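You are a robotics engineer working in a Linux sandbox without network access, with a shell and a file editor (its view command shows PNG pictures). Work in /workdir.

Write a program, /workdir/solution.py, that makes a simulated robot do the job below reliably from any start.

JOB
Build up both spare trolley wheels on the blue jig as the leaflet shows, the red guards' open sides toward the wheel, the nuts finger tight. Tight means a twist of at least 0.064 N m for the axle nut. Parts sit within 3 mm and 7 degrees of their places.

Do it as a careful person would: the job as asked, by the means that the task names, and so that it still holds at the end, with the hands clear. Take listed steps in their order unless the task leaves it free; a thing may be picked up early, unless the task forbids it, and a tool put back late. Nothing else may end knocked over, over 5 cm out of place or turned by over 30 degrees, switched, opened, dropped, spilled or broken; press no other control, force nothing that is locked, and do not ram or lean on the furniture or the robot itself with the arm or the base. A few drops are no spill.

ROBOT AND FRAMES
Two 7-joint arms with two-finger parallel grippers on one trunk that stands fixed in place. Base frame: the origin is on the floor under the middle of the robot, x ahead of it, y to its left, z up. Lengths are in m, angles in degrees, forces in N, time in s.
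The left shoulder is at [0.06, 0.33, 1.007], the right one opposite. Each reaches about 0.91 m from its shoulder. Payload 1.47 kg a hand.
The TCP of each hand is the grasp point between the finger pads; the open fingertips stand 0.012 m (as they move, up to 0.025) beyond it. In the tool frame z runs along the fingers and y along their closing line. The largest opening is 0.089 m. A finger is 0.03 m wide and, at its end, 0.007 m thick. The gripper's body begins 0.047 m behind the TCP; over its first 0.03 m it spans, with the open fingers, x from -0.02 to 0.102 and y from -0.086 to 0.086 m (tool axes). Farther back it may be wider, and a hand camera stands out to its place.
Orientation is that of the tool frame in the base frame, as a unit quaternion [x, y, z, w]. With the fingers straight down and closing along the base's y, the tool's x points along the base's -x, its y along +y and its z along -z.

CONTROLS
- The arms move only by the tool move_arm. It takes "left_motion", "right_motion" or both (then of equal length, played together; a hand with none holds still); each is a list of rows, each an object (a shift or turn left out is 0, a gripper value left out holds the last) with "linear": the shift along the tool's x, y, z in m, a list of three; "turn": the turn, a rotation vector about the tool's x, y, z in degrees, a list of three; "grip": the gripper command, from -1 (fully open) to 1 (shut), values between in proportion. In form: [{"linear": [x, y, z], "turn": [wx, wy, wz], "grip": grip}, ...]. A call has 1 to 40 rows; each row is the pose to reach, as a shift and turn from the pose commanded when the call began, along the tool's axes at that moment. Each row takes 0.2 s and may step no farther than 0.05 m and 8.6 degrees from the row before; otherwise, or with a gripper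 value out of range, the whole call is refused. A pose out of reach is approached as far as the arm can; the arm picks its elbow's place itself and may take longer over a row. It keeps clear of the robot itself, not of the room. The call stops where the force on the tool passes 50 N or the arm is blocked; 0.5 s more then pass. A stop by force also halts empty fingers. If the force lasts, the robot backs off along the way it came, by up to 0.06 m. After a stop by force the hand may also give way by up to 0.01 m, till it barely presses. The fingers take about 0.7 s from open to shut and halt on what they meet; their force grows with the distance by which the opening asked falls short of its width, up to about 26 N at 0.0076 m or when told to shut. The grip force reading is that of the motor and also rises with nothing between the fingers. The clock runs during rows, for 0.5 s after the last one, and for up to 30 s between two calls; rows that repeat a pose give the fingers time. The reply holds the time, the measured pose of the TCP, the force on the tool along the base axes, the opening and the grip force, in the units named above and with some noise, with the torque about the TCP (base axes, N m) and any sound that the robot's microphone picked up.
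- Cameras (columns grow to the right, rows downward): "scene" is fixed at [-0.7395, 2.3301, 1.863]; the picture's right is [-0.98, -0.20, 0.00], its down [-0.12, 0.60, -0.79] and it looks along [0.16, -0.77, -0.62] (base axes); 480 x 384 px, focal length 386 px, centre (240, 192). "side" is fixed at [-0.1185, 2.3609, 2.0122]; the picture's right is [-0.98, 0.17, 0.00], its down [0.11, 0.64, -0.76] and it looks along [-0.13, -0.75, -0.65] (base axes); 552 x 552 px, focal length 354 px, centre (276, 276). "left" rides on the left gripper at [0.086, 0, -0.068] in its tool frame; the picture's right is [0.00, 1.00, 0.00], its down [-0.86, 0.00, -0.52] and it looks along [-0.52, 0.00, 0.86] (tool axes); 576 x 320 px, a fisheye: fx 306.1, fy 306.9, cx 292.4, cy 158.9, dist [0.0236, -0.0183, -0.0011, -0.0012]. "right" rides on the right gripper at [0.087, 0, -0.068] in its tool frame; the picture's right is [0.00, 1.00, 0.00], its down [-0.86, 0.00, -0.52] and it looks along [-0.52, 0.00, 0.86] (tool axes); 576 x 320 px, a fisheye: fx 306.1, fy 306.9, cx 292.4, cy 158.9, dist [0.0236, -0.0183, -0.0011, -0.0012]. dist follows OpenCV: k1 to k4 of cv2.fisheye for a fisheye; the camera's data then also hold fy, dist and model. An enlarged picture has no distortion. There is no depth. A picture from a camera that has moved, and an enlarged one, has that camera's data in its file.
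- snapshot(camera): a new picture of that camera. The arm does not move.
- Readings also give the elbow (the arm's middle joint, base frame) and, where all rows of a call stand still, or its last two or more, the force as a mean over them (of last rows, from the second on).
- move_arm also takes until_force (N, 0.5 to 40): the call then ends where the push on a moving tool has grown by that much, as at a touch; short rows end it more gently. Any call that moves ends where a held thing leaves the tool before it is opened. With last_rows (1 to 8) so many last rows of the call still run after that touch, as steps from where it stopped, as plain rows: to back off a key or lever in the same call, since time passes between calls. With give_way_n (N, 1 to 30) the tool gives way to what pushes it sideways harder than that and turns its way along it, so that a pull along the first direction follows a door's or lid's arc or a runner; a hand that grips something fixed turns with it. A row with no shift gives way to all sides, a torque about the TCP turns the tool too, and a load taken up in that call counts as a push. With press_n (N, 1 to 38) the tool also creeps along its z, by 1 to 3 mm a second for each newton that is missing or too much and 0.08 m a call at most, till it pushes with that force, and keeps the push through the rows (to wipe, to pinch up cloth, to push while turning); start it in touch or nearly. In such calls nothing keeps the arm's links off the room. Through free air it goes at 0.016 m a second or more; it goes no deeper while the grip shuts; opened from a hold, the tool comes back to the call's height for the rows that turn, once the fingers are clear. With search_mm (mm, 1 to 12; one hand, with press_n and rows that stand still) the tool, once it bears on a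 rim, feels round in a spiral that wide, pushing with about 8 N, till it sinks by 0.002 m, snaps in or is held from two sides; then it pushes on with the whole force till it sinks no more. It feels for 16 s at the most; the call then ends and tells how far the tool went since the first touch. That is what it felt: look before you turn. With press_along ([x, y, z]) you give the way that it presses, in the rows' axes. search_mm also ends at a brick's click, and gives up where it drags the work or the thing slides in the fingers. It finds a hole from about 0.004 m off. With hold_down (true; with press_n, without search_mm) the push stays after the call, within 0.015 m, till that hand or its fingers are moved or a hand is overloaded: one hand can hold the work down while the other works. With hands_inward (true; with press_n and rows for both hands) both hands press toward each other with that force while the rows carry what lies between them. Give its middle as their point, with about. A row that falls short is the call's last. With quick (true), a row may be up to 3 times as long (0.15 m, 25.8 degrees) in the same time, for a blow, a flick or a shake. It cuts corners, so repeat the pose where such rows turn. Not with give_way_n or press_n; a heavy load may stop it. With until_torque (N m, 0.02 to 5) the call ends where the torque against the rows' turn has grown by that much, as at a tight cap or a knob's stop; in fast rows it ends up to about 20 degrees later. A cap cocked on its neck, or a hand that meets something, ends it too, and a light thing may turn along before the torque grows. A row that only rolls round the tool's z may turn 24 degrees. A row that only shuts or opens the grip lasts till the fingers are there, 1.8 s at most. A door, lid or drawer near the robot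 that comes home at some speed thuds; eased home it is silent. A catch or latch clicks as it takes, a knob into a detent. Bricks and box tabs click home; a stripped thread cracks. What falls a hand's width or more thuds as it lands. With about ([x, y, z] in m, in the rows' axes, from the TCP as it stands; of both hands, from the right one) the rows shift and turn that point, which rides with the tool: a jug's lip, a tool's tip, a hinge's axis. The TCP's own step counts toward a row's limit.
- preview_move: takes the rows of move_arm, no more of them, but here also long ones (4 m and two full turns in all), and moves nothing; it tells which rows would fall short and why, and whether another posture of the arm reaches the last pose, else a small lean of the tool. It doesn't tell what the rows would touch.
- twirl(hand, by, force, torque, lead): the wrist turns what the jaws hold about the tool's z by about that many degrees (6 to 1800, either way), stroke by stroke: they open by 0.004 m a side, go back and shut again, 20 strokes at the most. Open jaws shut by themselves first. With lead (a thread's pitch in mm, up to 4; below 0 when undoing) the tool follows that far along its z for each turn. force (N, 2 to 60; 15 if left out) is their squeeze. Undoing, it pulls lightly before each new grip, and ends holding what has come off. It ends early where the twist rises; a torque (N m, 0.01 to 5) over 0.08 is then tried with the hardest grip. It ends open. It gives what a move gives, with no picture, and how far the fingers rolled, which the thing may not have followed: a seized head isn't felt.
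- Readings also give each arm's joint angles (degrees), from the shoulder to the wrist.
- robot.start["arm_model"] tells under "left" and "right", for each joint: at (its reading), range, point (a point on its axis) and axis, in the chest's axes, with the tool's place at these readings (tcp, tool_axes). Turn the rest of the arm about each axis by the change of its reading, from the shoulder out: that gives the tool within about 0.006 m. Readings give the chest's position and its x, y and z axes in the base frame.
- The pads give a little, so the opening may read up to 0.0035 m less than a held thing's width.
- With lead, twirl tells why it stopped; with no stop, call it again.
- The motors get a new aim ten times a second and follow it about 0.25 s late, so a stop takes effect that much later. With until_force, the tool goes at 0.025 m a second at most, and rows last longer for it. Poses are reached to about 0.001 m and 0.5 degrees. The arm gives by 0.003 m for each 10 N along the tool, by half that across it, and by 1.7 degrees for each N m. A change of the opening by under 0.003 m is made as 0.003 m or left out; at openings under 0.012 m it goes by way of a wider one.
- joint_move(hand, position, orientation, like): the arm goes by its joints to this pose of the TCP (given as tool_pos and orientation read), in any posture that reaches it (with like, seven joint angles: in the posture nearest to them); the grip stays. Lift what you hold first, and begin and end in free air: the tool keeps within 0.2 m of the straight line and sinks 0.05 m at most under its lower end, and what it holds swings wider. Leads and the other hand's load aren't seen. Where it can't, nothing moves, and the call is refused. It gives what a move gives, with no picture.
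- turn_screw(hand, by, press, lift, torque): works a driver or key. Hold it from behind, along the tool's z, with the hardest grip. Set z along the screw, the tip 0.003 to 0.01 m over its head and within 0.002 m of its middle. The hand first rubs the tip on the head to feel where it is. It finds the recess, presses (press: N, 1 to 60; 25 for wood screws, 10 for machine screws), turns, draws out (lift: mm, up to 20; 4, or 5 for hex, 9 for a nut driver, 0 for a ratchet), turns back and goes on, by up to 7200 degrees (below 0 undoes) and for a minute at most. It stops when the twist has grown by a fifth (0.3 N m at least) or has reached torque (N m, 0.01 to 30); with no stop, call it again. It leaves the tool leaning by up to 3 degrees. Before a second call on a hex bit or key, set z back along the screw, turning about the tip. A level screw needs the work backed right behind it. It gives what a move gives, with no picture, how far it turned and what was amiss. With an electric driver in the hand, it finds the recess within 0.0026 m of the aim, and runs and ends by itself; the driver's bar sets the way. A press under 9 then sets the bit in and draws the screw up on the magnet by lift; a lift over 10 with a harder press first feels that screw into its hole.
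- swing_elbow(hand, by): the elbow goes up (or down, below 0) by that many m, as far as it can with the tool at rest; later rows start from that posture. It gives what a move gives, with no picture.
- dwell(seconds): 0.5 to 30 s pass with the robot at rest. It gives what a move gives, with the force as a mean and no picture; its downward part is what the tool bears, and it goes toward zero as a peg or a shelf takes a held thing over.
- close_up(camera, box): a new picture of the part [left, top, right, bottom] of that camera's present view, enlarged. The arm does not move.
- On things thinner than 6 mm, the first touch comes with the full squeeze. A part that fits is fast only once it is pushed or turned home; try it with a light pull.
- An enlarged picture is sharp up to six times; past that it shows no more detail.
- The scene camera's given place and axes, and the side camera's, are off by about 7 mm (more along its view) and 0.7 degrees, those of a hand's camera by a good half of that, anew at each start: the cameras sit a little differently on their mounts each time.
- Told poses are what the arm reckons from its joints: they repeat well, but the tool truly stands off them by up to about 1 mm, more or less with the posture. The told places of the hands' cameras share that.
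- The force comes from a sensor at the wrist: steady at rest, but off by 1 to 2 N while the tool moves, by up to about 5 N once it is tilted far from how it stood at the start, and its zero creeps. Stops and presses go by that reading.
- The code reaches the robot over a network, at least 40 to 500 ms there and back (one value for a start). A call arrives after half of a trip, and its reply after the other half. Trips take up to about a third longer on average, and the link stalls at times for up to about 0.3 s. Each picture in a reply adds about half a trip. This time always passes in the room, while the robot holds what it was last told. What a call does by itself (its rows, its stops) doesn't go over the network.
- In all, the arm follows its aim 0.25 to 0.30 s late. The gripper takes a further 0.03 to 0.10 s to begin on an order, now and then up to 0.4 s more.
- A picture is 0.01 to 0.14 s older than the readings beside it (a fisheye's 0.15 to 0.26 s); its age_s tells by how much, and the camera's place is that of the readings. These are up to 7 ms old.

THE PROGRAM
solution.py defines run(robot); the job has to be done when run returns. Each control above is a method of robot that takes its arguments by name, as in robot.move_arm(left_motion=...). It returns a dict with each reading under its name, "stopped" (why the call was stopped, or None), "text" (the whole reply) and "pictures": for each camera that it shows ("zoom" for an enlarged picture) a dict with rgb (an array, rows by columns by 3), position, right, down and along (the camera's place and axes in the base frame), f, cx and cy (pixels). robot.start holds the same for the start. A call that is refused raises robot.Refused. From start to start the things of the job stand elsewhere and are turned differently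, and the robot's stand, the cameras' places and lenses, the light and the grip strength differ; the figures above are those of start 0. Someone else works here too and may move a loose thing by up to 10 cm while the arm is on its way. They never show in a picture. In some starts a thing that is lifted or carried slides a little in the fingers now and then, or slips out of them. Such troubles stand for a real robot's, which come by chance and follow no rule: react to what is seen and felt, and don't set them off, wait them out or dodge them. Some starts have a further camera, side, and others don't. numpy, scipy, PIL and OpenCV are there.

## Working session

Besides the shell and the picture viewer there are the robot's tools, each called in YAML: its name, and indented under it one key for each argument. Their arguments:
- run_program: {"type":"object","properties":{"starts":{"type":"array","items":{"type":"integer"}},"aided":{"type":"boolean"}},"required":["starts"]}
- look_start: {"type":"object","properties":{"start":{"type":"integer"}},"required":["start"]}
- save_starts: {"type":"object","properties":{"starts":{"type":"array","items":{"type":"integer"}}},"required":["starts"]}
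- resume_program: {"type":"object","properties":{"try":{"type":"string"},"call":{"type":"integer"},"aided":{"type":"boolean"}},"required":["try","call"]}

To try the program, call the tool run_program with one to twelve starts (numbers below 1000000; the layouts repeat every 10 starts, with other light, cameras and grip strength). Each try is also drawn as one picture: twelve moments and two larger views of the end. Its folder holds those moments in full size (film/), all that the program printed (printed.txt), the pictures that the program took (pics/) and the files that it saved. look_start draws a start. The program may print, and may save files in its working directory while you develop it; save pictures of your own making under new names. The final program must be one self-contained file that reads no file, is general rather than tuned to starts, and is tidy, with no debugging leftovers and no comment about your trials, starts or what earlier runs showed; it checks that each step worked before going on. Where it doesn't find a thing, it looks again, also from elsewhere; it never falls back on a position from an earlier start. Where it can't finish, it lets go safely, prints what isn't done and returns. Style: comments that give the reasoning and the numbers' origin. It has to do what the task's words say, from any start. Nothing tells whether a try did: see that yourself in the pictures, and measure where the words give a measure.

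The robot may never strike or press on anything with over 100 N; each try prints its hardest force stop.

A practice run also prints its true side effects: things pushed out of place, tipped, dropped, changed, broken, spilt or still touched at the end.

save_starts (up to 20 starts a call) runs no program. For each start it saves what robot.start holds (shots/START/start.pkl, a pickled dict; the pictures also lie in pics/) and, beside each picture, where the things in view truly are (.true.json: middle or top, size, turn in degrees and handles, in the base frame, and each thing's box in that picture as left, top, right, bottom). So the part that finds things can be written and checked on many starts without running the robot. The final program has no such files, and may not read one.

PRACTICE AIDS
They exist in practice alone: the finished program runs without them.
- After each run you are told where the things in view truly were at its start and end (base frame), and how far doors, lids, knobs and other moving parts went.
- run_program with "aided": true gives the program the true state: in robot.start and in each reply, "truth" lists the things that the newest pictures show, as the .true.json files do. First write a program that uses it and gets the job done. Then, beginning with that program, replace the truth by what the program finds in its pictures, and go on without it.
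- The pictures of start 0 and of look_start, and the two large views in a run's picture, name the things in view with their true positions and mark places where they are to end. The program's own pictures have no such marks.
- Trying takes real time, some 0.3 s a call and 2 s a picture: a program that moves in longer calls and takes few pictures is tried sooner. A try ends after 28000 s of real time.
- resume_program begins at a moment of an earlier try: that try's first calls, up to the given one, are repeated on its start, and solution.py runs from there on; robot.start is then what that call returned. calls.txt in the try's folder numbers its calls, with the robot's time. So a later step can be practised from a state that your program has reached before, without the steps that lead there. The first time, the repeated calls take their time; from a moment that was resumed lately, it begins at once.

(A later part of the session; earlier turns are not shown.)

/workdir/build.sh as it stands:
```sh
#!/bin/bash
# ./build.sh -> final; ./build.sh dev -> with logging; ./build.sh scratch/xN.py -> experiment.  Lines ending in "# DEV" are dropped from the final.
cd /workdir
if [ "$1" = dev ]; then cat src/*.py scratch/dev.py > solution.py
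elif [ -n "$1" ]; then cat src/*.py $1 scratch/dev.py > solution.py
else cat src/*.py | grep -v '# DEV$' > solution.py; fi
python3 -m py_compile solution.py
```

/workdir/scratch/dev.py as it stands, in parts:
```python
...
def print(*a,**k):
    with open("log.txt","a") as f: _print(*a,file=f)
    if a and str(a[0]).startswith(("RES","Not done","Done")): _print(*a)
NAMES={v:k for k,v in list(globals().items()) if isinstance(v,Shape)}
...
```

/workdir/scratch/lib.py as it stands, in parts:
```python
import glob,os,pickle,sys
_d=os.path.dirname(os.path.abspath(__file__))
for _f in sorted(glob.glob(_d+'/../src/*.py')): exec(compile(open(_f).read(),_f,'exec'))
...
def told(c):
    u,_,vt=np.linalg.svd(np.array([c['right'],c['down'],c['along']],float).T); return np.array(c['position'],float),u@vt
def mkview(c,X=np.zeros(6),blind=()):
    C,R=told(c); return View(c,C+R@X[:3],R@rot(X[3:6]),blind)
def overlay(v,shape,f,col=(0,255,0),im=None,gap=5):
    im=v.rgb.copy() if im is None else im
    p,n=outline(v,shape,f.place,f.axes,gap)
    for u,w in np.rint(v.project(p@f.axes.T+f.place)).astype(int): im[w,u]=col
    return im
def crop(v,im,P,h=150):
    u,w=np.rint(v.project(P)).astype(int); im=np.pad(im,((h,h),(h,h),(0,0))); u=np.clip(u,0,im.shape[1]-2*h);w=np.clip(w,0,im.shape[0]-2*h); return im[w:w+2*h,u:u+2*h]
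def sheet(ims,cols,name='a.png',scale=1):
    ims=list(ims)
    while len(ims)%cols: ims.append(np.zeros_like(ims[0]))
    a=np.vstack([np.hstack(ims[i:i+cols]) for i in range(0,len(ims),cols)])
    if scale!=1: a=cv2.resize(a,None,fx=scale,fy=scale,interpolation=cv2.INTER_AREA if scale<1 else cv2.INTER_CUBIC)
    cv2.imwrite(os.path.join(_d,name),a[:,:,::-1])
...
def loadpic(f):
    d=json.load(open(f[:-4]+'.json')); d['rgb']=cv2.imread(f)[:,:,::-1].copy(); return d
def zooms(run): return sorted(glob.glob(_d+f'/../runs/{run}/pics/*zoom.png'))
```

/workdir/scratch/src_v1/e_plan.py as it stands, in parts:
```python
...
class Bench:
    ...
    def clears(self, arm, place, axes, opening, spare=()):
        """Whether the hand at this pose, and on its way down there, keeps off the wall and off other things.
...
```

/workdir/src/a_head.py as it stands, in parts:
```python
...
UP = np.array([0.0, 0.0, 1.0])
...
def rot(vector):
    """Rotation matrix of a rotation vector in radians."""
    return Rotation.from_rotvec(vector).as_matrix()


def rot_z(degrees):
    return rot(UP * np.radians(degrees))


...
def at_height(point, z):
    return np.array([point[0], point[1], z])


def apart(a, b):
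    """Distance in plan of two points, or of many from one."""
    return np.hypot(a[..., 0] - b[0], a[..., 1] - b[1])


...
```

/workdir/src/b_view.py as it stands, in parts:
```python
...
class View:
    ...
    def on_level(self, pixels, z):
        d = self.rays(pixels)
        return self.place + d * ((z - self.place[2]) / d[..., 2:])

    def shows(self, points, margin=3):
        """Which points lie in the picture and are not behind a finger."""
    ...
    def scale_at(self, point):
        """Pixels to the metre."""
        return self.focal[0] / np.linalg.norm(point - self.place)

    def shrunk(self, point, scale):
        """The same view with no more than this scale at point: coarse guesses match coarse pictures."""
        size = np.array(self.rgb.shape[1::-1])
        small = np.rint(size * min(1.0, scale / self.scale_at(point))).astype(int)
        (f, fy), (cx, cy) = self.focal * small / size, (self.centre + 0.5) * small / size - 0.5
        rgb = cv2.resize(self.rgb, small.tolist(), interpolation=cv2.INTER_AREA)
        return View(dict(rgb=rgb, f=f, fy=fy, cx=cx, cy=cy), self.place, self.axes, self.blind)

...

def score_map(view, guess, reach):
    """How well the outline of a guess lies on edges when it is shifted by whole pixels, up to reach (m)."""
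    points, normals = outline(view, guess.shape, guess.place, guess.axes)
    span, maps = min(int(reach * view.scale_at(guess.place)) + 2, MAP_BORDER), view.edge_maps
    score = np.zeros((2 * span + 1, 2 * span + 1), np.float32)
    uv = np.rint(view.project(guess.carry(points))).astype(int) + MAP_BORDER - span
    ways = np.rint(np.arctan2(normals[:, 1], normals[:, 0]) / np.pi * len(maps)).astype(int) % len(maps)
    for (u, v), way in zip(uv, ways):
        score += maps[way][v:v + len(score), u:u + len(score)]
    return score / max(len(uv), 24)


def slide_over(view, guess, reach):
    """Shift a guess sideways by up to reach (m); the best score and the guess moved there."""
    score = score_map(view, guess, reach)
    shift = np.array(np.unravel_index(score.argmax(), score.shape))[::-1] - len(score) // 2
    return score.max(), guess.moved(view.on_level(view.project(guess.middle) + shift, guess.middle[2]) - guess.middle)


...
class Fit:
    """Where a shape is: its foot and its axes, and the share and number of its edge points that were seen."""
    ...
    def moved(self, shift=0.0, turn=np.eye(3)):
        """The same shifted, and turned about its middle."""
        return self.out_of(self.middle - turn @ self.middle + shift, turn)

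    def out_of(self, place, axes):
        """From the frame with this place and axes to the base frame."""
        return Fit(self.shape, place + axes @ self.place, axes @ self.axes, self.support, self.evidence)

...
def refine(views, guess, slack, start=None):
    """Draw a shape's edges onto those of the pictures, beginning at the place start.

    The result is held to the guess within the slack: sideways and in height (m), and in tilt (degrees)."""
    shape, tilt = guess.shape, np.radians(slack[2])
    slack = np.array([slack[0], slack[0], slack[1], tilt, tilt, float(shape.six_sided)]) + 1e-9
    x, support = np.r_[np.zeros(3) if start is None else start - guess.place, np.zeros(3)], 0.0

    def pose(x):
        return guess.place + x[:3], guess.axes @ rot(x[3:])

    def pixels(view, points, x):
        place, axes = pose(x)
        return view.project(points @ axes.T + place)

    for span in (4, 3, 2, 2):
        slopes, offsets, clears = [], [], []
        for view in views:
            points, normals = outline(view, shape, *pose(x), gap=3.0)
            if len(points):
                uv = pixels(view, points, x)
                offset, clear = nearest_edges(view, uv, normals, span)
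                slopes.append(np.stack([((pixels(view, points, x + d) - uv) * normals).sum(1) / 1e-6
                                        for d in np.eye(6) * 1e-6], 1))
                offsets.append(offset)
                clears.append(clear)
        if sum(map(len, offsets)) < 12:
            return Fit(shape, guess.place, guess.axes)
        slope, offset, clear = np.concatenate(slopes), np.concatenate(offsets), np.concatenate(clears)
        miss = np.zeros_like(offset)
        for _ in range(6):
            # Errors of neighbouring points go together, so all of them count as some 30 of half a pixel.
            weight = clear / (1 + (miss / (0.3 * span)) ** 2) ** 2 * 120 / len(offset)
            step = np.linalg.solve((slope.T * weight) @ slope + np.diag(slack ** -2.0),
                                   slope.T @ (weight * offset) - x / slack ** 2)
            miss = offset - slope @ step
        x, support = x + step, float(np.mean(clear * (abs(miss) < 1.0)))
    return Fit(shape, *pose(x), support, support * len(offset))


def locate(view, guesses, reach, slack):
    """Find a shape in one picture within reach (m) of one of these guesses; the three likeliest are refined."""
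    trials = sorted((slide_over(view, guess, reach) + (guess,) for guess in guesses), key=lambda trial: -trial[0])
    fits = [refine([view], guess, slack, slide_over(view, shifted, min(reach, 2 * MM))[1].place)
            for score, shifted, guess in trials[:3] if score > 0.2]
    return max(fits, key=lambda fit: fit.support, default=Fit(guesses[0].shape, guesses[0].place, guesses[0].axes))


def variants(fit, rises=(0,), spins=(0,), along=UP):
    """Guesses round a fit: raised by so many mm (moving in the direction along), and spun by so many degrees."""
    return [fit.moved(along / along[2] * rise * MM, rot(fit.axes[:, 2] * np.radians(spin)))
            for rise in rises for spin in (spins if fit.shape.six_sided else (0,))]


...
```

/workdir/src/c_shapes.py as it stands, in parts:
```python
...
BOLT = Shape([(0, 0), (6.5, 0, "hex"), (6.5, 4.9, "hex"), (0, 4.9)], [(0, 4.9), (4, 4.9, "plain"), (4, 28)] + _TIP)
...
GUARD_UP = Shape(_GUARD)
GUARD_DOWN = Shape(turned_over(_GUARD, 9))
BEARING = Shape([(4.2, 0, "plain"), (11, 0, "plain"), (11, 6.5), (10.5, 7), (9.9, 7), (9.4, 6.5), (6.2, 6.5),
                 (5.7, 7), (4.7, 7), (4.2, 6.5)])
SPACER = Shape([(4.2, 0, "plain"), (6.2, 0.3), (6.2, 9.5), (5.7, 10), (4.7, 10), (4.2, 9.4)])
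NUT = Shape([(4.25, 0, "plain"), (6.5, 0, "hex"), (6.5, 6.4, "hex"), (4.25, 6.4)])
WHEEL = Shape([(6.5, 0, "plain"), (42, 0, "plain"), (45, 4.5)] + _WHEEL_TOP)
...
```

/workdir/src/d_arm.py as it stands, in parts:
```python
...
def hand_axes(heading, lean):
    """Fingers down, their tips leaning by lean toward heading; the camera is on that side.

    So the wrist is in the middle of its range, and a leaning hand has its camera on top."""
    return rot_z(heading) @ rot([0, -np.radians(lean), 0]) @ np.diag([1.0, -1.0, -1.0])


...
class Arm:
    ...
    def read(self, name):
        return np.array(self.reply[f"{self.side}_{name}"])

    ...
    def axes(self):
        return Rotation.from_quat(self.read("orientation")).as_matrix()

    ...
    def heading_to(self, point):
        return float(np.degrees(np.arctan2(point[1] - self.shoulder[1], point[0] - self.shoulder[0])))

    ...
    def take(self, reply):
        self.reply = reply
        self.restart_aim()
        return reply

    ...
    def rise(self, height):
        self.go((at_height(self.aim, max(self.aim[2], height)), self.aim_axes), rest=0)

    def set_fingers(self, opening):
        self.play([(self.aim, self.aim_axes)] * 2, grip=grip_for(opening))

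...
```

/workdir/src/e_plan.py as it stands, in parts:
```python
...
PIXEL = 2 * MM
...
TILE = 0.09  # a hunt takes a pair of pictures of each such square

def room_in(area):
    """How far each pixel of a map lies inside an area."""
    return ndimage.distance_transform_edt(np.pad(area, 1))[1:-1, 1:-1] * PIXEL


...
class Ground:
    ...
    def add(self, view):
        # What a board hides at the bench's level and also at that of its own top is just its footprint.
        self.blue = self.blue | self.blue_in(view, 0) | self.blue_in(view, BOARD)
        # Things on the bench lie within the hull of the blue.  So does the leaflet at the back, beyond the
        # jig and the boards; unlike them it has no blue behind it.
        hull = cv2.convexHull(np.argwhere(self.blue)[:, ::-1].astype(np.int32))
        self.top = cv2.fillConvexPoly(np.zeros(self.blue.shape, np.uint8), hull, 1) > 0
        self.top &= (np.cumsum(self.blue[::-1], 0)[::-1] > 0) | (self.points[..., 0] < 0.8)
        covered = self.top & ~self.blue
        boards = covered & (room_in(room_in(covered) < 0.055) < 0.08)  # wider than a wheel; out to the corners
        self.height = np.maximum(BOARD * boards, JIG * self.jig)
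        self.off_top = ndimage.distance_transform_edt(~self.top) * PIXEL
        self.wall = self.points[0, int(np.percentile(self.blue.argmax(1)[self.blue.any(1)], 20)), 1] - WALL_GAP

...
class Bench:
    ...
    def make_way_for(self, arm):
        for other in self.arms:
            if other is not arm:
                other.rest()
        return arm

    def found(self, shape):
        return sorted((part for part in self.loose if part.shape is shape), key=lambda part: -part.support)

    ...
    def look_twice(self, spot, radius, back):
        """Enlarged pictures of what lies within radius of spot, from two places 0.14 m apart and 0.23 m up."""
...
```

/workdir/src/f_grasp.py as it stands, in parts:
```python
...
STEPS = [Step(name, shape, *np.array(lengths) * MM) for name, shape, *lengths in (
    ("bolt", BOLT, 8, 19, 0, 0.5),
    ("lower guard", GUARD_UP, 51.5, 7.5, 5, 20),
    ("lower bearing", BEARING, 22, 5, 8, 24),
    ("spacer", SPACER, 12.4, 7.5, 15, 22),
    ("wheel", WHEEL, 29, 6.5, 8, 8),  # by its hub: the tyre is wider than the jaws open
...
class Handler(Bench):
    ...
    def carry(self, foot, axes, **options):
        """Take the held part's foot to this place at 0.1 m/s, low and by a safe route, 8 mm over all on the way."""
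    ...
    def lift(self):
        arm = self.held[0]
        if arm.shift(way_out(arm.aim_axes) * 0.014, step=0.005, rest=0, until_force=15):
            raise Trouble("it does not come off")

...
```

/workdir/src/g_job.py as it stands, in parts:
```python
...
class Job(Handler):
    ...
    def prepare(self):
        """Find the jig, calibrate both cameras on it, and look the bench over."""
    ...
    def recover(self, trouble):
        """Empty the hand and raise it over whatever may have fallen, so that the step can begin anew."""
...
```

View /workdir/scratch/a.png

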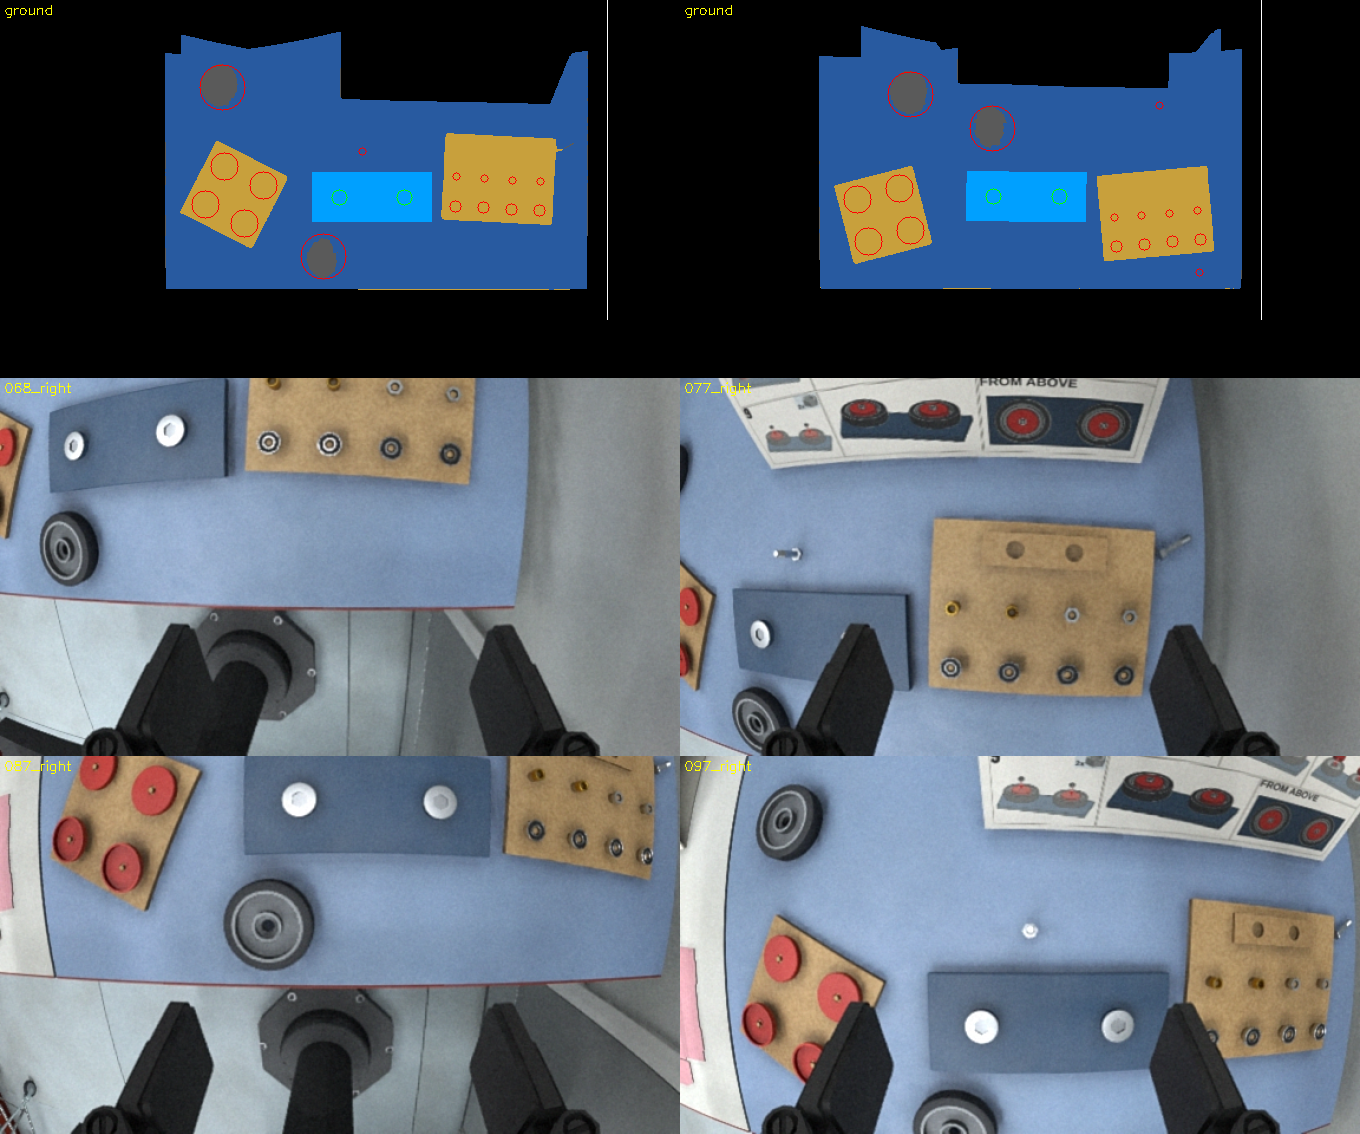

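```bash
cd /workdir; python3 - <<'E'
exec(open('scratch/lib.py').read().replace("os.path.abspath(__file__)","'/workdir/scratch/lib.py'"))
P=np.array([0.78,-0.475,0.75]); ims=[]
for f in sorted(glob.glob('runs/021_start57/pics/*.png')):
    if 'scene' in f or 'side' in f: continue
    v=mkview(loadpic(f))
    if v.shows(P[None])[0]:
        h=int(v.scale_at(P)*0.05); print(f[-14:],v.place,h)
        ims.append(cv2.resize(crop(v,v.rgb,P,h),(330,330),interpolation=cv2.INTER_CUBIC))
sheet(ims,4)
E
```

```text
s/000_left.png [0.3017 0.0454 1.1263] 19
/000_right.png [ 0.3519 -0.3414  1.1287] 26
s/070_zoom.png [ 0.6388 -0.3201  1.1   ] 101
/077_right.png [ 0.7693 -0.3208  1.1002] 39
s/079_zoom.png [ 0.7692 -0.3207  1.1002] 128
s/080_zoom.png [ 0.7692 -0.3207  1.1002] 149
/087_right.png [ 0.6398 -0.0602  1.1001] 27
/097_right.png [ 0.7697 -0.0611  1.0998] 28
```

View /workdir/scratch/a.png

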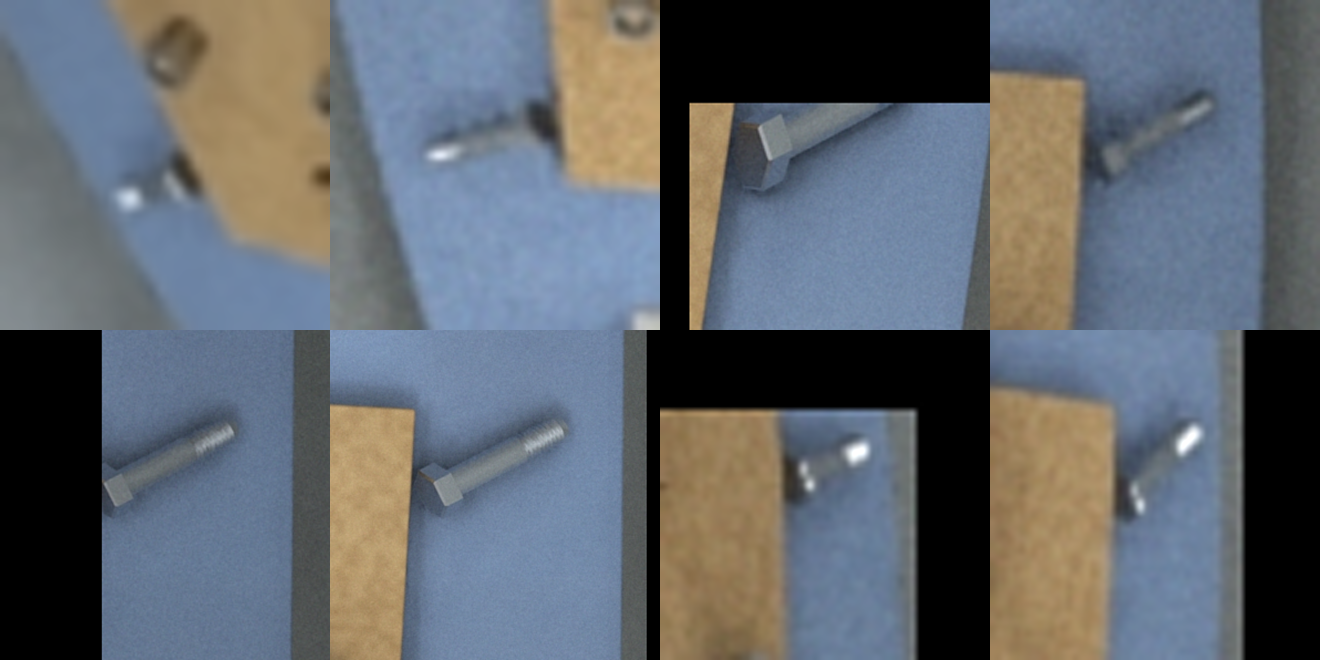

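```bash
cd /workdir
python3 - <<'E'
p='/workdir/src/b_view.py'; s=open(p).read()
s=s.replace('''def score_map(view, guess, reach):''','''def shares(normals):
    """Weights that sum to one and give each direction of edge the same say: two long lines alone, as
    along a board, don't make a bolt."""
    weights = 1 / (((normals @ normals.T) ** 8).mean(1) + 0.1)
    return weights / weights.sum()


def score_map(view, guess, reach):''')
s=s.replace('''    for (u, v), way in zip(uv, ways):
        score += maps[way][v:v + len(score), u:u + len(score)]
    return score / max(len(uv), 24)
''','''    for (u, v), way, share in zip(uv, ways, shares(normals).tolist() if len(uv) else ()):
        score += share * maps[way][v:v + len(score), u:u + len(score)]
    return score * min(len(uv) / 24, 1)
''')
s=s.replace("slopes, offsets, clears = [], [], []","slopes, offsets, clears, says = [], [], [], []")
s=s.replace("                clears.append(clear)\n","                clears.append(clear)\n                says.append(shares(normals) * len(points))\n")
s=s.replace("x, support = x + step, float(np.mean(clear * (abs(miss) < 1.0)))","x, borne_out = x + step, clear * (abs(miss) < 1.0)")
s=s.replace("    return Fit(shape, *pose(x), support, support * len(offset))","    f = Fit(shape, *pose(x), float(np.mean(borne_out * np.concatenate(says))), borne_out.sum()); f.plain = borne_out.mean(); return f")
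s=s.replace("x, support = np.r_[np.zeros(3) if start is None else start - guess.place, np.zeros(3)], 0.0","x = np.r_[np.zeros(3) if start is None else start - guess.place, np.zeros(3)]")
open(p,'w').write(s)
p='/workdir/src/e_plan.py'; s=open(p).read()
s=s.replace('''        boards = covered & (room_in(room_in(covered) < 0.055) < 0.08)  # wider than a wheel; out to the corners
''','''        boards = covered & (way_to(room_in(covered) > 0.055) < 0.08)  # wider than a wheel; out to the corners
''')
s=s.replace("self.off_top = ndimage.distance_transform_edt(~self.top) * PIXEL","self.off_top = way_to(self.top)")
s=s.replace('''def room_in(area):
    """How far each pixel of a map lies inside an area."""
    return ndimage.distance_transform_edt(np.pad(area, 1))[1:-1, 1:-1] * PIXEL
''','''def way_to(area):
    """How far each pixel of a map lies from an area."""
    return ndimage.distance_transform_edt(~area) * PIXEL if area.any() else np.full(area.shape, np.inf)


def room_in(area):
    return way_to(~area)
''')
open(p,'w').write(s)
E
cat > scratch/t17.py <<'E'
exec(open('/workdir/scratch/lib.py').read().replace("os.path.abspath(__file__)","'/workdir/scratch/lib.py'"))
import time
for run in ('021_start57','021_start56'):
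  st=pickle.load(open(f'runs/{run}/state.pkl','rb'))
  for f in zooms(run):
    c=loadpic(f)
    if c['position'][2]<1.09 or int(f[-12:-9])<60: continue
    v=mkview(c,st['err'][0 if c['position'][1]>0.1 else 1]); t=time.time()
    tile=v.on_level(np.array(v.rgb.shape[1::-1])/2,0.75)
    sm=v.shrunk(tile,70/BOLT.size)
    up=Fit(BOLT,tile-UP*BOLT.height/2)
    gs=[up.moved(turn=rot_z(a)@rot([0,np.radians(94),0])) for a in range(0,360,8)]
    r=locate(sm,gs,0.06,(0.03,0.004,5)); 
    r2=locate(v,variants(r,spins=range(0,60,15)),0.002,(0.003,0.004,5))
    if r.support>0.3 or r2.support>0.3: print(run,f[-12:-9],(r.middle*1000).round(),'tilt %.0f dir %.0f sup %.2f/%.2f -> %.2f/%.2f'%(r.tilt,np.degrees(np.arctan2(r.axes[1,2],r.axes[0,2])),r.support,getattr(r,'plain',0),r2.support,getattr(r2,'plain',0)),'%.1fs'%(time.time()-t))
E
python3 scratch/t17.py
```

```text
021_start57 071 [ 495. -415.  749.] tilt 98 dir 93 sup 0.35/0.37 -> 0.38/0.39 0.3s
021_start57 073 [ 495. -307.  750.] tilt 96 dir -92 sup 0.33/0.35 -> 0.29/0.29 0.3s
021_start57 080 [ 786. -473.  753.] tilt 90 dir -61 sup 0.30/0.32 -> 0.24/0.23 0.2s
021_start57 083 [ 878. -414.  747.] tilt 96 dir -89 sup 0.33/0.40 -> 0.23/0.31 0.3s
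021_start57 084 [ 880. -304.  751.] tilt 93 dir -86 sup 0.37/0.38 -> 0.29/0.29 0.2s
021_start57 088 [ 497. -232.  753.] tilt 89 dir -89 sup 0.29/0.32 -> 0.31/0.35 0.2s
021_start57 089 [ 668. -244.  750.] tilt 96 dir 88 sup 0.32/0.27 -> 0.26/0.22 0.3s
021_start57 091 [565.   1. 753.] tilt 84 dir 94 sup 0.31/0.32 -> 0.25/0.25 0.2s
021_start57 094 [711.  93. 751.] tilt 94 dir 151 sup 0.31/0.32 -> 0.30/0.30 0.3s
021_start57 098 [ 793. -237.  750.] tilt 95 dir 179 sup 0.35/0.36 -> 0.34/0.35 0.3s
021_start57 101 [901. -49. 749.] tilt 97 dir -94 sup 0.38/0.41 -> 0.35/0.36 0.3s
021_start57 110 [600. 150. 750.] tilt 96 dir 156 sup 0.31/0.29 -> 0.29/0.30 0.3s
021_start57 112 [507. 350. 750.] tilt 94 dir -91 sup 0.37/0.37 -> 0.35/0.36 0.3s
021_start57 113 [674. 308. 751.] tilt 94 dir -90 sup 0.34/0.37 -> 0.33/0.34 0.3s
021_start57 117 [784. 209. 749.] tilt 97 dir 67 sup 0.31/0.32 -> 0.35/0.36 0.3s
021_start57 118 [899. 199. 750.] tilt 93 dir -142 sup 0.33/0.28 -> 0.23/0.22 0.3s
021_start56 073 [ 497. -291.  752.] tilt 89 dir 90 sup 0.31/0.32 -> 0.39/0.39 0.3s
021_start56 080 [ 739. -378.  749.] tilt 96 dir 96 sup 0.34/0.33 -> 0.32/0.33 0.3s
021_start56 081 [ 735. -332.  752.] tilt 93 dir -85 sup 0.40/0.38 -> 0.32/0.32 0.3s
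021_start56 084 [ 908. -296.  751.] tilt 89 dir 90 sup 0.50/0.51 -> 0.37/0.39 0.3s
021_start56 088 [ 581. -206.  750.] tilt 93 dir 100 sup 0.32/0.28 -> 0.26/0.23 0.3s
021_start56 090 [484. -98. 749.] tilt 96 dir -137 sup 0.34/0.41 -> 0.27/0.34 0.3s
021_start56 098 [ 912. -180.  749.] tilt 97 dir 82 sup 0.36/0.40 -> 0.52/0.52 0.3s
021_start56 101 [924.  -0. 754.] tilt 84 dir 1 sup 0.25/0.27 -> 0.34/0.35 0.3s
021_start56 102 [809.  37. 753.] tilt 90 dir -6 sup 0.35/0.36 -> 0.25/0.25 0.3s
021_start56 103 [927. 105. 751.] tilt 93 dir 29 sup 0.28/0.36 -> 0.33/0.45 0.3s
021_start56 112 [657. 358. 749.] tilt 101 dir -90 sup 0.34/0.37 -> 0.30/0.29 0.2s
021_start56 114 [507. 401. 749.] tilt 96 dir -92 sup 0.35/0.39 -> 0.31/0.33 0.3s
021_start56 120 [747. 358. 748.] tilt 101 dir -90 sup 0.31/0.34 -> 0.27/0.27 0.3s
021_start56 122 [826. 359. 748.] tilt 101 dir -90 sup 0.30/0.33 -> 0.28/0.27 0.2s
021_start56 123 [780. 496. 750.] tilt 92 dir 1 sup 0.36/0.37 -> 0.36/0.37 0.3s
```

```bash
cd /workdir; cat > scratch/t18.py <<'E'
exec(open('/workdir/scratch/lib.py').read().replace("os.path.abspath(__file__)","'/workdir/scratch/lib.py'"))
st=pickle.load(open(f'runs/021_start57/state.pkl','rb'))
v=mkview(loadpic('runs/021_start57/pics/080_zoom.png'),st['err'][1]); print(v.rgb.shape, v.scale_at(np.array([0.786,-0.473,0.75])))
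ims=[]
up=Fit(BOLT,np.array([0.786,-0.476,0.7455])-UP*BOLT.height/2)
for sc in (70,100,1000):
    sm=v.shrunk(up.middle,sc/BOLT.size)
    gs=[g for a in range(-70,-50,4) for g in variants(up.moved(turn=rot_z(a)@rot([0,np.radians(94),0])),spins=range(0,60,15))]
    r=locate(sm,gs,0.01,(0.03,0.004,5)); print(sc,(r.middle*1000).round(1),r.tilt,r.support,r.plain, max(slide_over(sm,g,0.01)[0] for g in gs))
    h=int(sm.scale_at(r.middle)*0.03)
    ims.append(cv2.resize(crop(sm,overlay(sm,BOLT,r,gap=3),r.middle,h),(440,440),interpolation=cv2.INTER_NEAREST))
    du,dv=sm.slopes; g=np.sqrt((du**2+dv**2).sum(-1)); g=np.dstack([np.clip(g*25,0,255).astype(np.uint8)]*3)
    ims.append(cv2.resize(crop(sm,g,r.middle,h),(440,440),interpolation=cv2.INTER_NEAREST))
sheet(ims[::2]+ims[1::2],3)
E
python3 scratch/t18.py
```

```text
(576, 576, 3) 3018.2885373066306
70 [ 788.  -480.9  743.7] 96.5785589737352 0.29687702338114097 0.32713979402468496 0.35734546
100 [ 784.6 -477.   745.8] 92.48390467302535 0.3385369812783153 0.3534068127525681 0.362122
1000 [ 784.8 -476.8  746.1] 94.43541507433702 0.3460786846817042 0.35091342927038777 0.3527139
```

View /workdir/scratch/a.png

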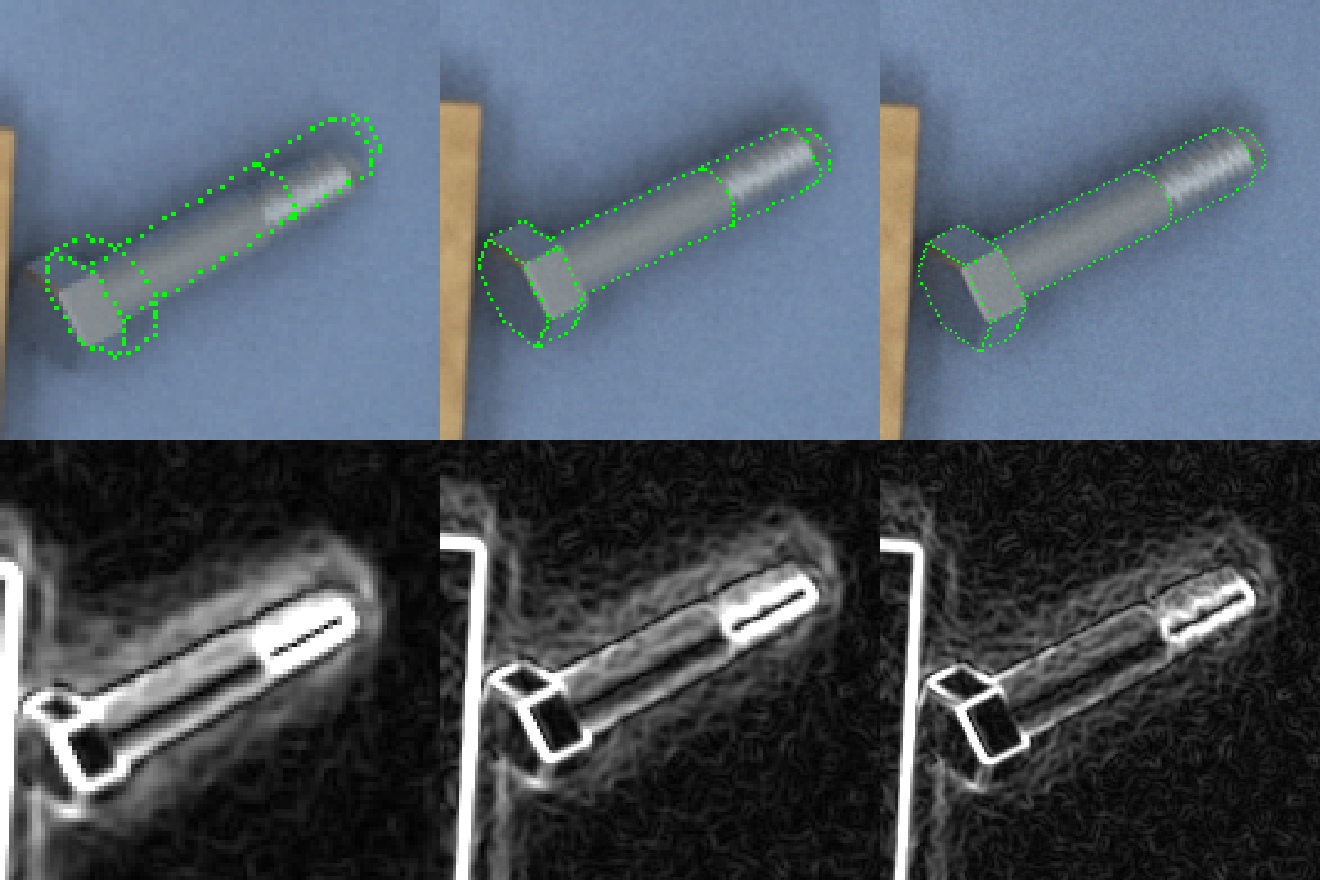

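```bash
cd /workdir; cat > scratch/x13.py <<'E'

def pack(v):
    return dict(png=cv2.imencode('.png', v.rgb)[1], f=v.focal, c=v.centre, place=v.place, axes=v.axes, blind=v.blind)

def run(robot):
    job = Job(robot)
    job.prepare()
    rng = np.random.default_rng(int(job.ground.level * 1e7) % 100000)
    g = job.ground
    TN = {BOLT: 'axle bolt', GUARD_UP: 'thread guard', GUARD_DOWN: 'thread guard', BEARING: 'ball bearing', SPACER: 'brass spacer', NUT: 'axle nut', WHEEL: 'spare wheel'}
    data = []
    edge = way_to(ndimage.laplace(g.height) != 0)
    todo = [(0, 'lie', 'flat'), (0, 'lie', 'high'), (7, 'lie', 'flat'), (3, 'lie', 'high'), (7, 'drop', 'edge'), (3, 'drop', 'high'), (2, 'drop', 'edge'), (2, 'drop', 'high'), (2, 'drop', 'flat'), (1, 'drop', 'edge'), (6, 'drop', 'edge'), (4, 'drop', 'edge')]
    dropped = []
    for k, how, where in todo:
        step = STEPS[k]
        parts = [p for p in job.found(step.shape) if p not in dropped]
        if not parts: continue
        part = parts[0]
        try:
            job.missed = []
            grasp = job.take(step, part, job.sockets['right'], False)
            arm = grasp.arm
            job.lift()
            room = room_in(g.top)
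            for t in job.loose + job.fixed: room = np.minimum(room, apart(g.points, t.middle) - t.shape.size / 2)
            ok = (room > step.shape.size / 2 + (0.025 if how == 'lie' else 0.008)) & (apart(g.points, arm.shoulder) < 0.69) & (g.points[..., 1] > g.wall + 0.16) & (g.points[..., 0] > 0.55)
            ok2 = ok & {'flat': (g.height == 0) & (edge > 0.035), 'high': (g.height > 0) & (edge > 0.012), 'edge': edge < step.shape.radius * 0.5}[where]
            cand = g.points[ok2 if ok2.any() else ok]
            spot = cand[rng.integers(len(cand))]
            lean = np.degrees(np.arcsin(grasp.axes[2, 0]))
            axes = hand_axes(arm.heading_to(spot) + rng.uniform(-30, 90) * arm.outward * (how == 'lie'), lean + (55 if how == 'lie' else 0))
            job.carry(at_height(spot, g.level + 0.05 if how == 'lie' else g.level + 0.033), axes)
            p = job.held[2].out_of(arm.place, arm.axes).middle
            job.held = None
            arm.set_fingers(0.088 if k != 4 else 0.04)
            arm.rise(g.level + 0.16)
            views = job.look_twice(at_height(p, g.level + 0.02), 0.1, 0.0)
            truth = robot.snapshot(camera=job.left.side if p[1] > 0.05 else 'right').get('truth') or []
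            ts = [t for t in truth if t['name'] == TN[step.shape] and all(apart(np.array(t['centre']), q.middle) > 0.008 for q in job.loose)]
            t = min(ts, key=lambda t: apart(np.array(t['centre']), p)) if ts else None
            c = np.array(t['centre']) if t else at_height(p, g.level + 0.01)
            print('RES', step.name, how, where, (p * 1000).round(), t and (t['centre'], t['tilt'], t['yaw']))
            rec = dict(shape=NAMES[step.shape], truth=t, known=[(NAMES.get(q.shape), q.place, q.axes, q in job.loose) for q in job.loose + job.fixed], level=g.level, pairs=[])
            for back in (0.0, 0.06):
                spot = at_height(c + rng.uniform(-0.035, 0.035, 3), g.level + 0.02)
                rec['pairs'].append(('tile', spot, [pack(v) for v in job.look_twice(spot, TILE / 2 + step.shape.size / 2 + 0.012, back)]))
                rec['pairs'].append(('close', c, [pack(v) for v in job.look_twice(c, step.shape.size / 2 + 0.014, back)]))
            data.append(rec)
            _pk.dump(data, open('data.pkl', 'wb'))
            f = Fit(step.shape, c - UP * step.shape.height / 2); f = f.moved(turn=rot([0, np.radians(t['tilt'] if t else 0), 0]))
            job.loose.append(f); dropped.append(f)
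        except Trouble as e:
            print('RES trouble', step.name, e, robot.n); job.recover(e); job.stray = None
    _pk.dump(dict(blue=g.blue, top=g.top, height=g.height, wall=g.wall, off_top=g.off_top), open('ground.pkl', 'wb'))
    job.make_way_for(None)
E
./build.sh scratch/x13.py
```

```text
(no output)
```

run_program:
  starts: [50,54]
  aided: true

```text
start 50: the program ran to its end; ended at 834 s after 429 calls; force stops 0; side effects: none; picture: runs/022_start50/film.png
truly, at the start (base frame, m): axle bolt middle [0.605, -0.129, 0.761], turned -22.0 degrees; thread guard middle [0.595, 0.256, 0.762], turned 13.0 degrees; thread guard middle [0.679, 0.276, 0.756], turned 13.0 degrees; ball bearing middle [0.628, -0.225, 0.761], turned 10.0 degrees; ball bearing middle [0.637, -0.28, 0.761], turned 10.0 degrees; brass spacer middle [0.685, -0.215, 0.763], turned 10.0 degrees; spare wheel middle [0.81, 0.03, 0.752], turned -119.0 degrees; axle bolt middle [0.562, -0.358, 0.761], turned -72.0 degrees; thread guard middle [0.615, 0.172, 0.762], turned 13.0 degrees; thread guard middle [0.699, 0.192, 0.756], turned 13.0 degrees; ball bearing middle [0.647, -0.335, 0.761], turned 10.0 degrees; ball bearing middle [0.657, -0.39, 0.761], turned 10.0 degrees; brass spacer middle [0.695, -0.27, 0.763], turned 10.0 degrees; spare wheel middle [0.904, 0.173, 0.752], turned -93.0 degrees; axle nut middle [0.704, -0.325, 0.761], turned 10.0 degrees; axle nut middle [0.714, -0.38, 0.761], turned 10.0 degrees
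truly, at the end (base frame, m): axle bolt middle [0.518, -0.112, 0.745], turned 90.0 degrees; thread guard middle [0.618, 0.047, 0.753], turned -6.0 degrees; thread guard middle [0.627, 0.319, 0.751], turned 13.0 degrees; ball bearing middle [0.715, -0.179, 0.75], turned 12.0 degrees; ball bearing middle [0.556, -0.191, 0.743], turned 29.0 degrees; brass spacer middle [0.685, -0.215, 0.763], turned 10.0 degrees; spare wheel middle [0.702, 0.098, 0.763], turned -119.0 degrees; axle bolt middle [0.667, 0.002, 0.759], turned 112.0 degrees; thread guard middle [0.615, 0.172, 0.762], turned 13.0 degrees; thread guard middle [0.699, 0.192, 0.756], turned 13.0 degrees; ball bearing middle [0.647, -0.335, 0.761], turned 10.0 degrees; ball bearing middle [0.729, -0.253, 0.757], turned -3.0 degrees; brass spacer middle [0.667, -0.378, 0.756], turned -139.0 degrees; spare wheel middle [0.904, 0.173, 0.752], turned -93.0 degrees; axle nut middle [0.621, -0.049, 0.747], turned 6.0 degrees; axle nut middle [0.714, -0.38, 0.761], turned 10.0 degrees
truly, parts that move: pink box inner wall turns from 90 (shut) to 0 (open) degrees: 0 at the start, 0 to 0 on the way, 0 at the end; pink box left front ear turns from 90 (shut) to 0 (open) degrees: -0 at the start, -0 to -0 on the way, -0 at the end; pink box wall top turns from 90 (shut) to 0 (open) degrees: -0 at the start, -0 to -0 on the way, -0 at the end
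RES bolt lie flat [562. -89. 801.] ([0.518, -0.112, 0.745], 94, 90.0)
RES bolt lie high [663. -20. 801.] ([0.667, 0.002, 0.759], 94, 112.0)
RES nut lie flat [587. -69. 792.] ([0.621, -0.049, 0.747], 90, 6.0)
RES spacer lie high [ 745. -330.  792.] ([0.667, -0.378, 0.756], 90, -139.0)
RES LEANT 233 ['the right forearm leant on something, up to 16 N']
RES LEANT 239 ['the right forearm leant on something, up to 32 N', 'stops so far: 1', 'stopped in row 8 (right hand): the arm was blocked; the commanded pose is now the measured one']
RES trouble nut the right arm met something 239
RES LEANT 240 ['the right forearm leant on something, up to 7 N', 'stops so far: 1']
RES LEANT 241 ['the right forearm leant on something, up to 48 N', 'hardest press of base, trunk or arm so far: 47 N', 'stops so far: 2', 'stopped in row 2 (right hand): the arm was blocked (forearm on something outside); the commanded pose is now the measured one']
RES trouble spacer the right arm met something 241
RES LEANT 243 ['the right forearm leant on something, up to 6 N', 'hardest press of base, trunk or arm so far: 47 N', 'stops so far: 2']
RES LEANT 244 ['the right forearm leant on something, up to 7 N', 'hardest press of base, trunk or arm so far: 47 N', 'stops so far: 2']
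RES lower bearing drop edge [ 714. -178.  776.] ([0.715, -0.179, 0.75], 52, 12.0)
RES trouble lower bearing the part slipped out of the fingers 287
RES lower bearing drop flat [ 552. -190.  776.] ([0.556, -0.191, 0.743], 0, 29.0)
RES lower guard drop edge [630.  47. 777.] ([0.618, 0.047, 0.753], 19, -6.0)
RES upper guard drop edge [626. 312. 777.] ([0.627, 0.319, 0.751], 166, 13.0)
RES wheel drop edge [700. 100. 784.] ([0.702, 0.098, 0.763], 15, -119.0)

start 54: the program ran to its end; ended at 927 s after 491 calls; force stops 0; side effects: none; picture: runs/022_start54/film.png
truly, at the start (base frame, m): axle bolt middle [0.769, -0.276, 0.761], turned -74.0 degrees; thread guard middle [0.604, 0.176, 0.762], turned -14.0 degrees; thread guard middle [0.687, 0.155, 0.756], turned -14.0 degrees; ball bearing middle [0.54, -0.324, 0.761], turned 0.0 degrees; ball bearing middle [0.54, -0.38, 0.761], turned 0.0 degrees; brass spacer middle [0.598, -0.324, 0.763], turned 0.0 degrees; spare wheel middle [0.82, -0.086, 0.752], turned -150.0 degrees; axle bolt middle [0.82, -0.535, 0.761], turned -104.0 degrees; thread guard middle [0.583, 0.092, 0.762], turned -14.0 degrees; thread guard middle [0.666, 0.072, 0.756], turned -14.0 degrees; ball bearing middle [0.54, -0.436, 0.761], turned 0.0 degrees; ball bearing middle [0.54, -0.492, 0.761], turned 0.0 degrees; brass spacer middle [0.598, -0.38, 0.763], turned 0.0 degrees; spare wheel middle [0.868, 0.131, 0.752], turned 100.0 degrees; axle nut middle [0.598, -0.436, 0.761], turned 0.0 degrees; axle nut middle [0.598, -0.492, 0.761], turned 0.0 degrees
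truly, at the end (base frame, m): axle bolt middle [0.567, 0.014, 0.745], turned -161.0 degrees; thread guard middle [0.604, 0.176, 0.762], turned -14.0 degrees; thread guard middle [0.687, 0.155, 0.756], turned -14.0 degrees; ball bearing middle [0.622, -0.347, 0.753], turned -2.0 degrees; ball bearing middle [0.592, -0.143, 0.743], turned 34.0 degrees; brass spacer middle [0.654, -0.166, 0.759], turned 15.0 degrees; spare wheel middle [0.619, -0.225, 0.762], turned -157.0 degrees; axle bolt middle [0.639, -0.385, 0.76], turned -74.0 degrees; thread guard middle [0.697, -0.338, 0.751], turned -57.0 degrees; thread guard middle [0.62, -0.069, 0.753], turned -21.0 degrees; ball bearing middle [0.54, -0.436, 0.761], turned 0.0 degrees; ball bearing middle [0.601, -0.007, 0.743], turned 116.0 degrees; brass spacer middle [0.598, -0.38, 0.763], turned 0.0 degrees; spare wheel middle [0.868, 0.131, 0.752], turned 100.0 degrees; axle nut middle [0.698, -0.375, 0.743], turned 24.0 degrees; axle nut middle [0.752, -0.461, 0.747], turned -83.0 degrees
truly, parts that move: pink box left front ear turns from 90 (shut) to 0 (open) degrees: -0 at the start, -0 to -0 on the way, -0 at the end
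RES bolt lie flat [578. -13. 801.] ([0.567, 0.014, 0.745], 94, -161.0)
RES bolt lie high [ 646. -379.  801.] ([0.639, -0.385, 0.76], 90, -74.0)
RES nut lie flat [ 724. -412.  791.] ([0.752, -0.461, 0.747], 90, -83.0)
RES LEANT 211 ['the right forearm leant on something, up to 87 N', 'hardest press of base, trunk or arm so far: 52 N', 'stops so far: 1', 'stopped in row 12 (right hand): the arm was blocked; the commanded pose is now the measured one']
RES trouble spacer the right arm met something 211
RES LEANT 212 ['the right forearm leant on something, up to 15 N', 'hardest press of base, trunk or arm so far: 52 N', 'stops so far: 1']
RES nut drop edge [ 686. -372.  775.] ([0.698, -0.375, 0.743], 0, 24.0)
RES spacer drop high [ 654. -166.  776.] ([0.654, -0.166, 0.759], 0, 15.0)
RES lower bearing drop edge [630. -14. 775.] ([0.601, -0.007, 0.743], 180, 116.0)
RES lower bearing drop high [ 622. -346.  776.] ([0.622, -0.347, 0.753], 0, -2.0)
RES lower bearing drop flat [ 586. -129.  775.] ([0.592, -0.143, 0.743], 0, 34.0)
RES lower guard drop edge [ 688. -334.  776.] ([0.697, -0.338, 0.751], 15, -57.0)
RES upper guard drop edge [628. -68. 777.] ([0.62, -0.069, 0.753], 159, -21.0)
RES wheel drop edge [ 618. -224.  785.] ([0.619, -0.225, 0.762], 15, -157.0)
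```

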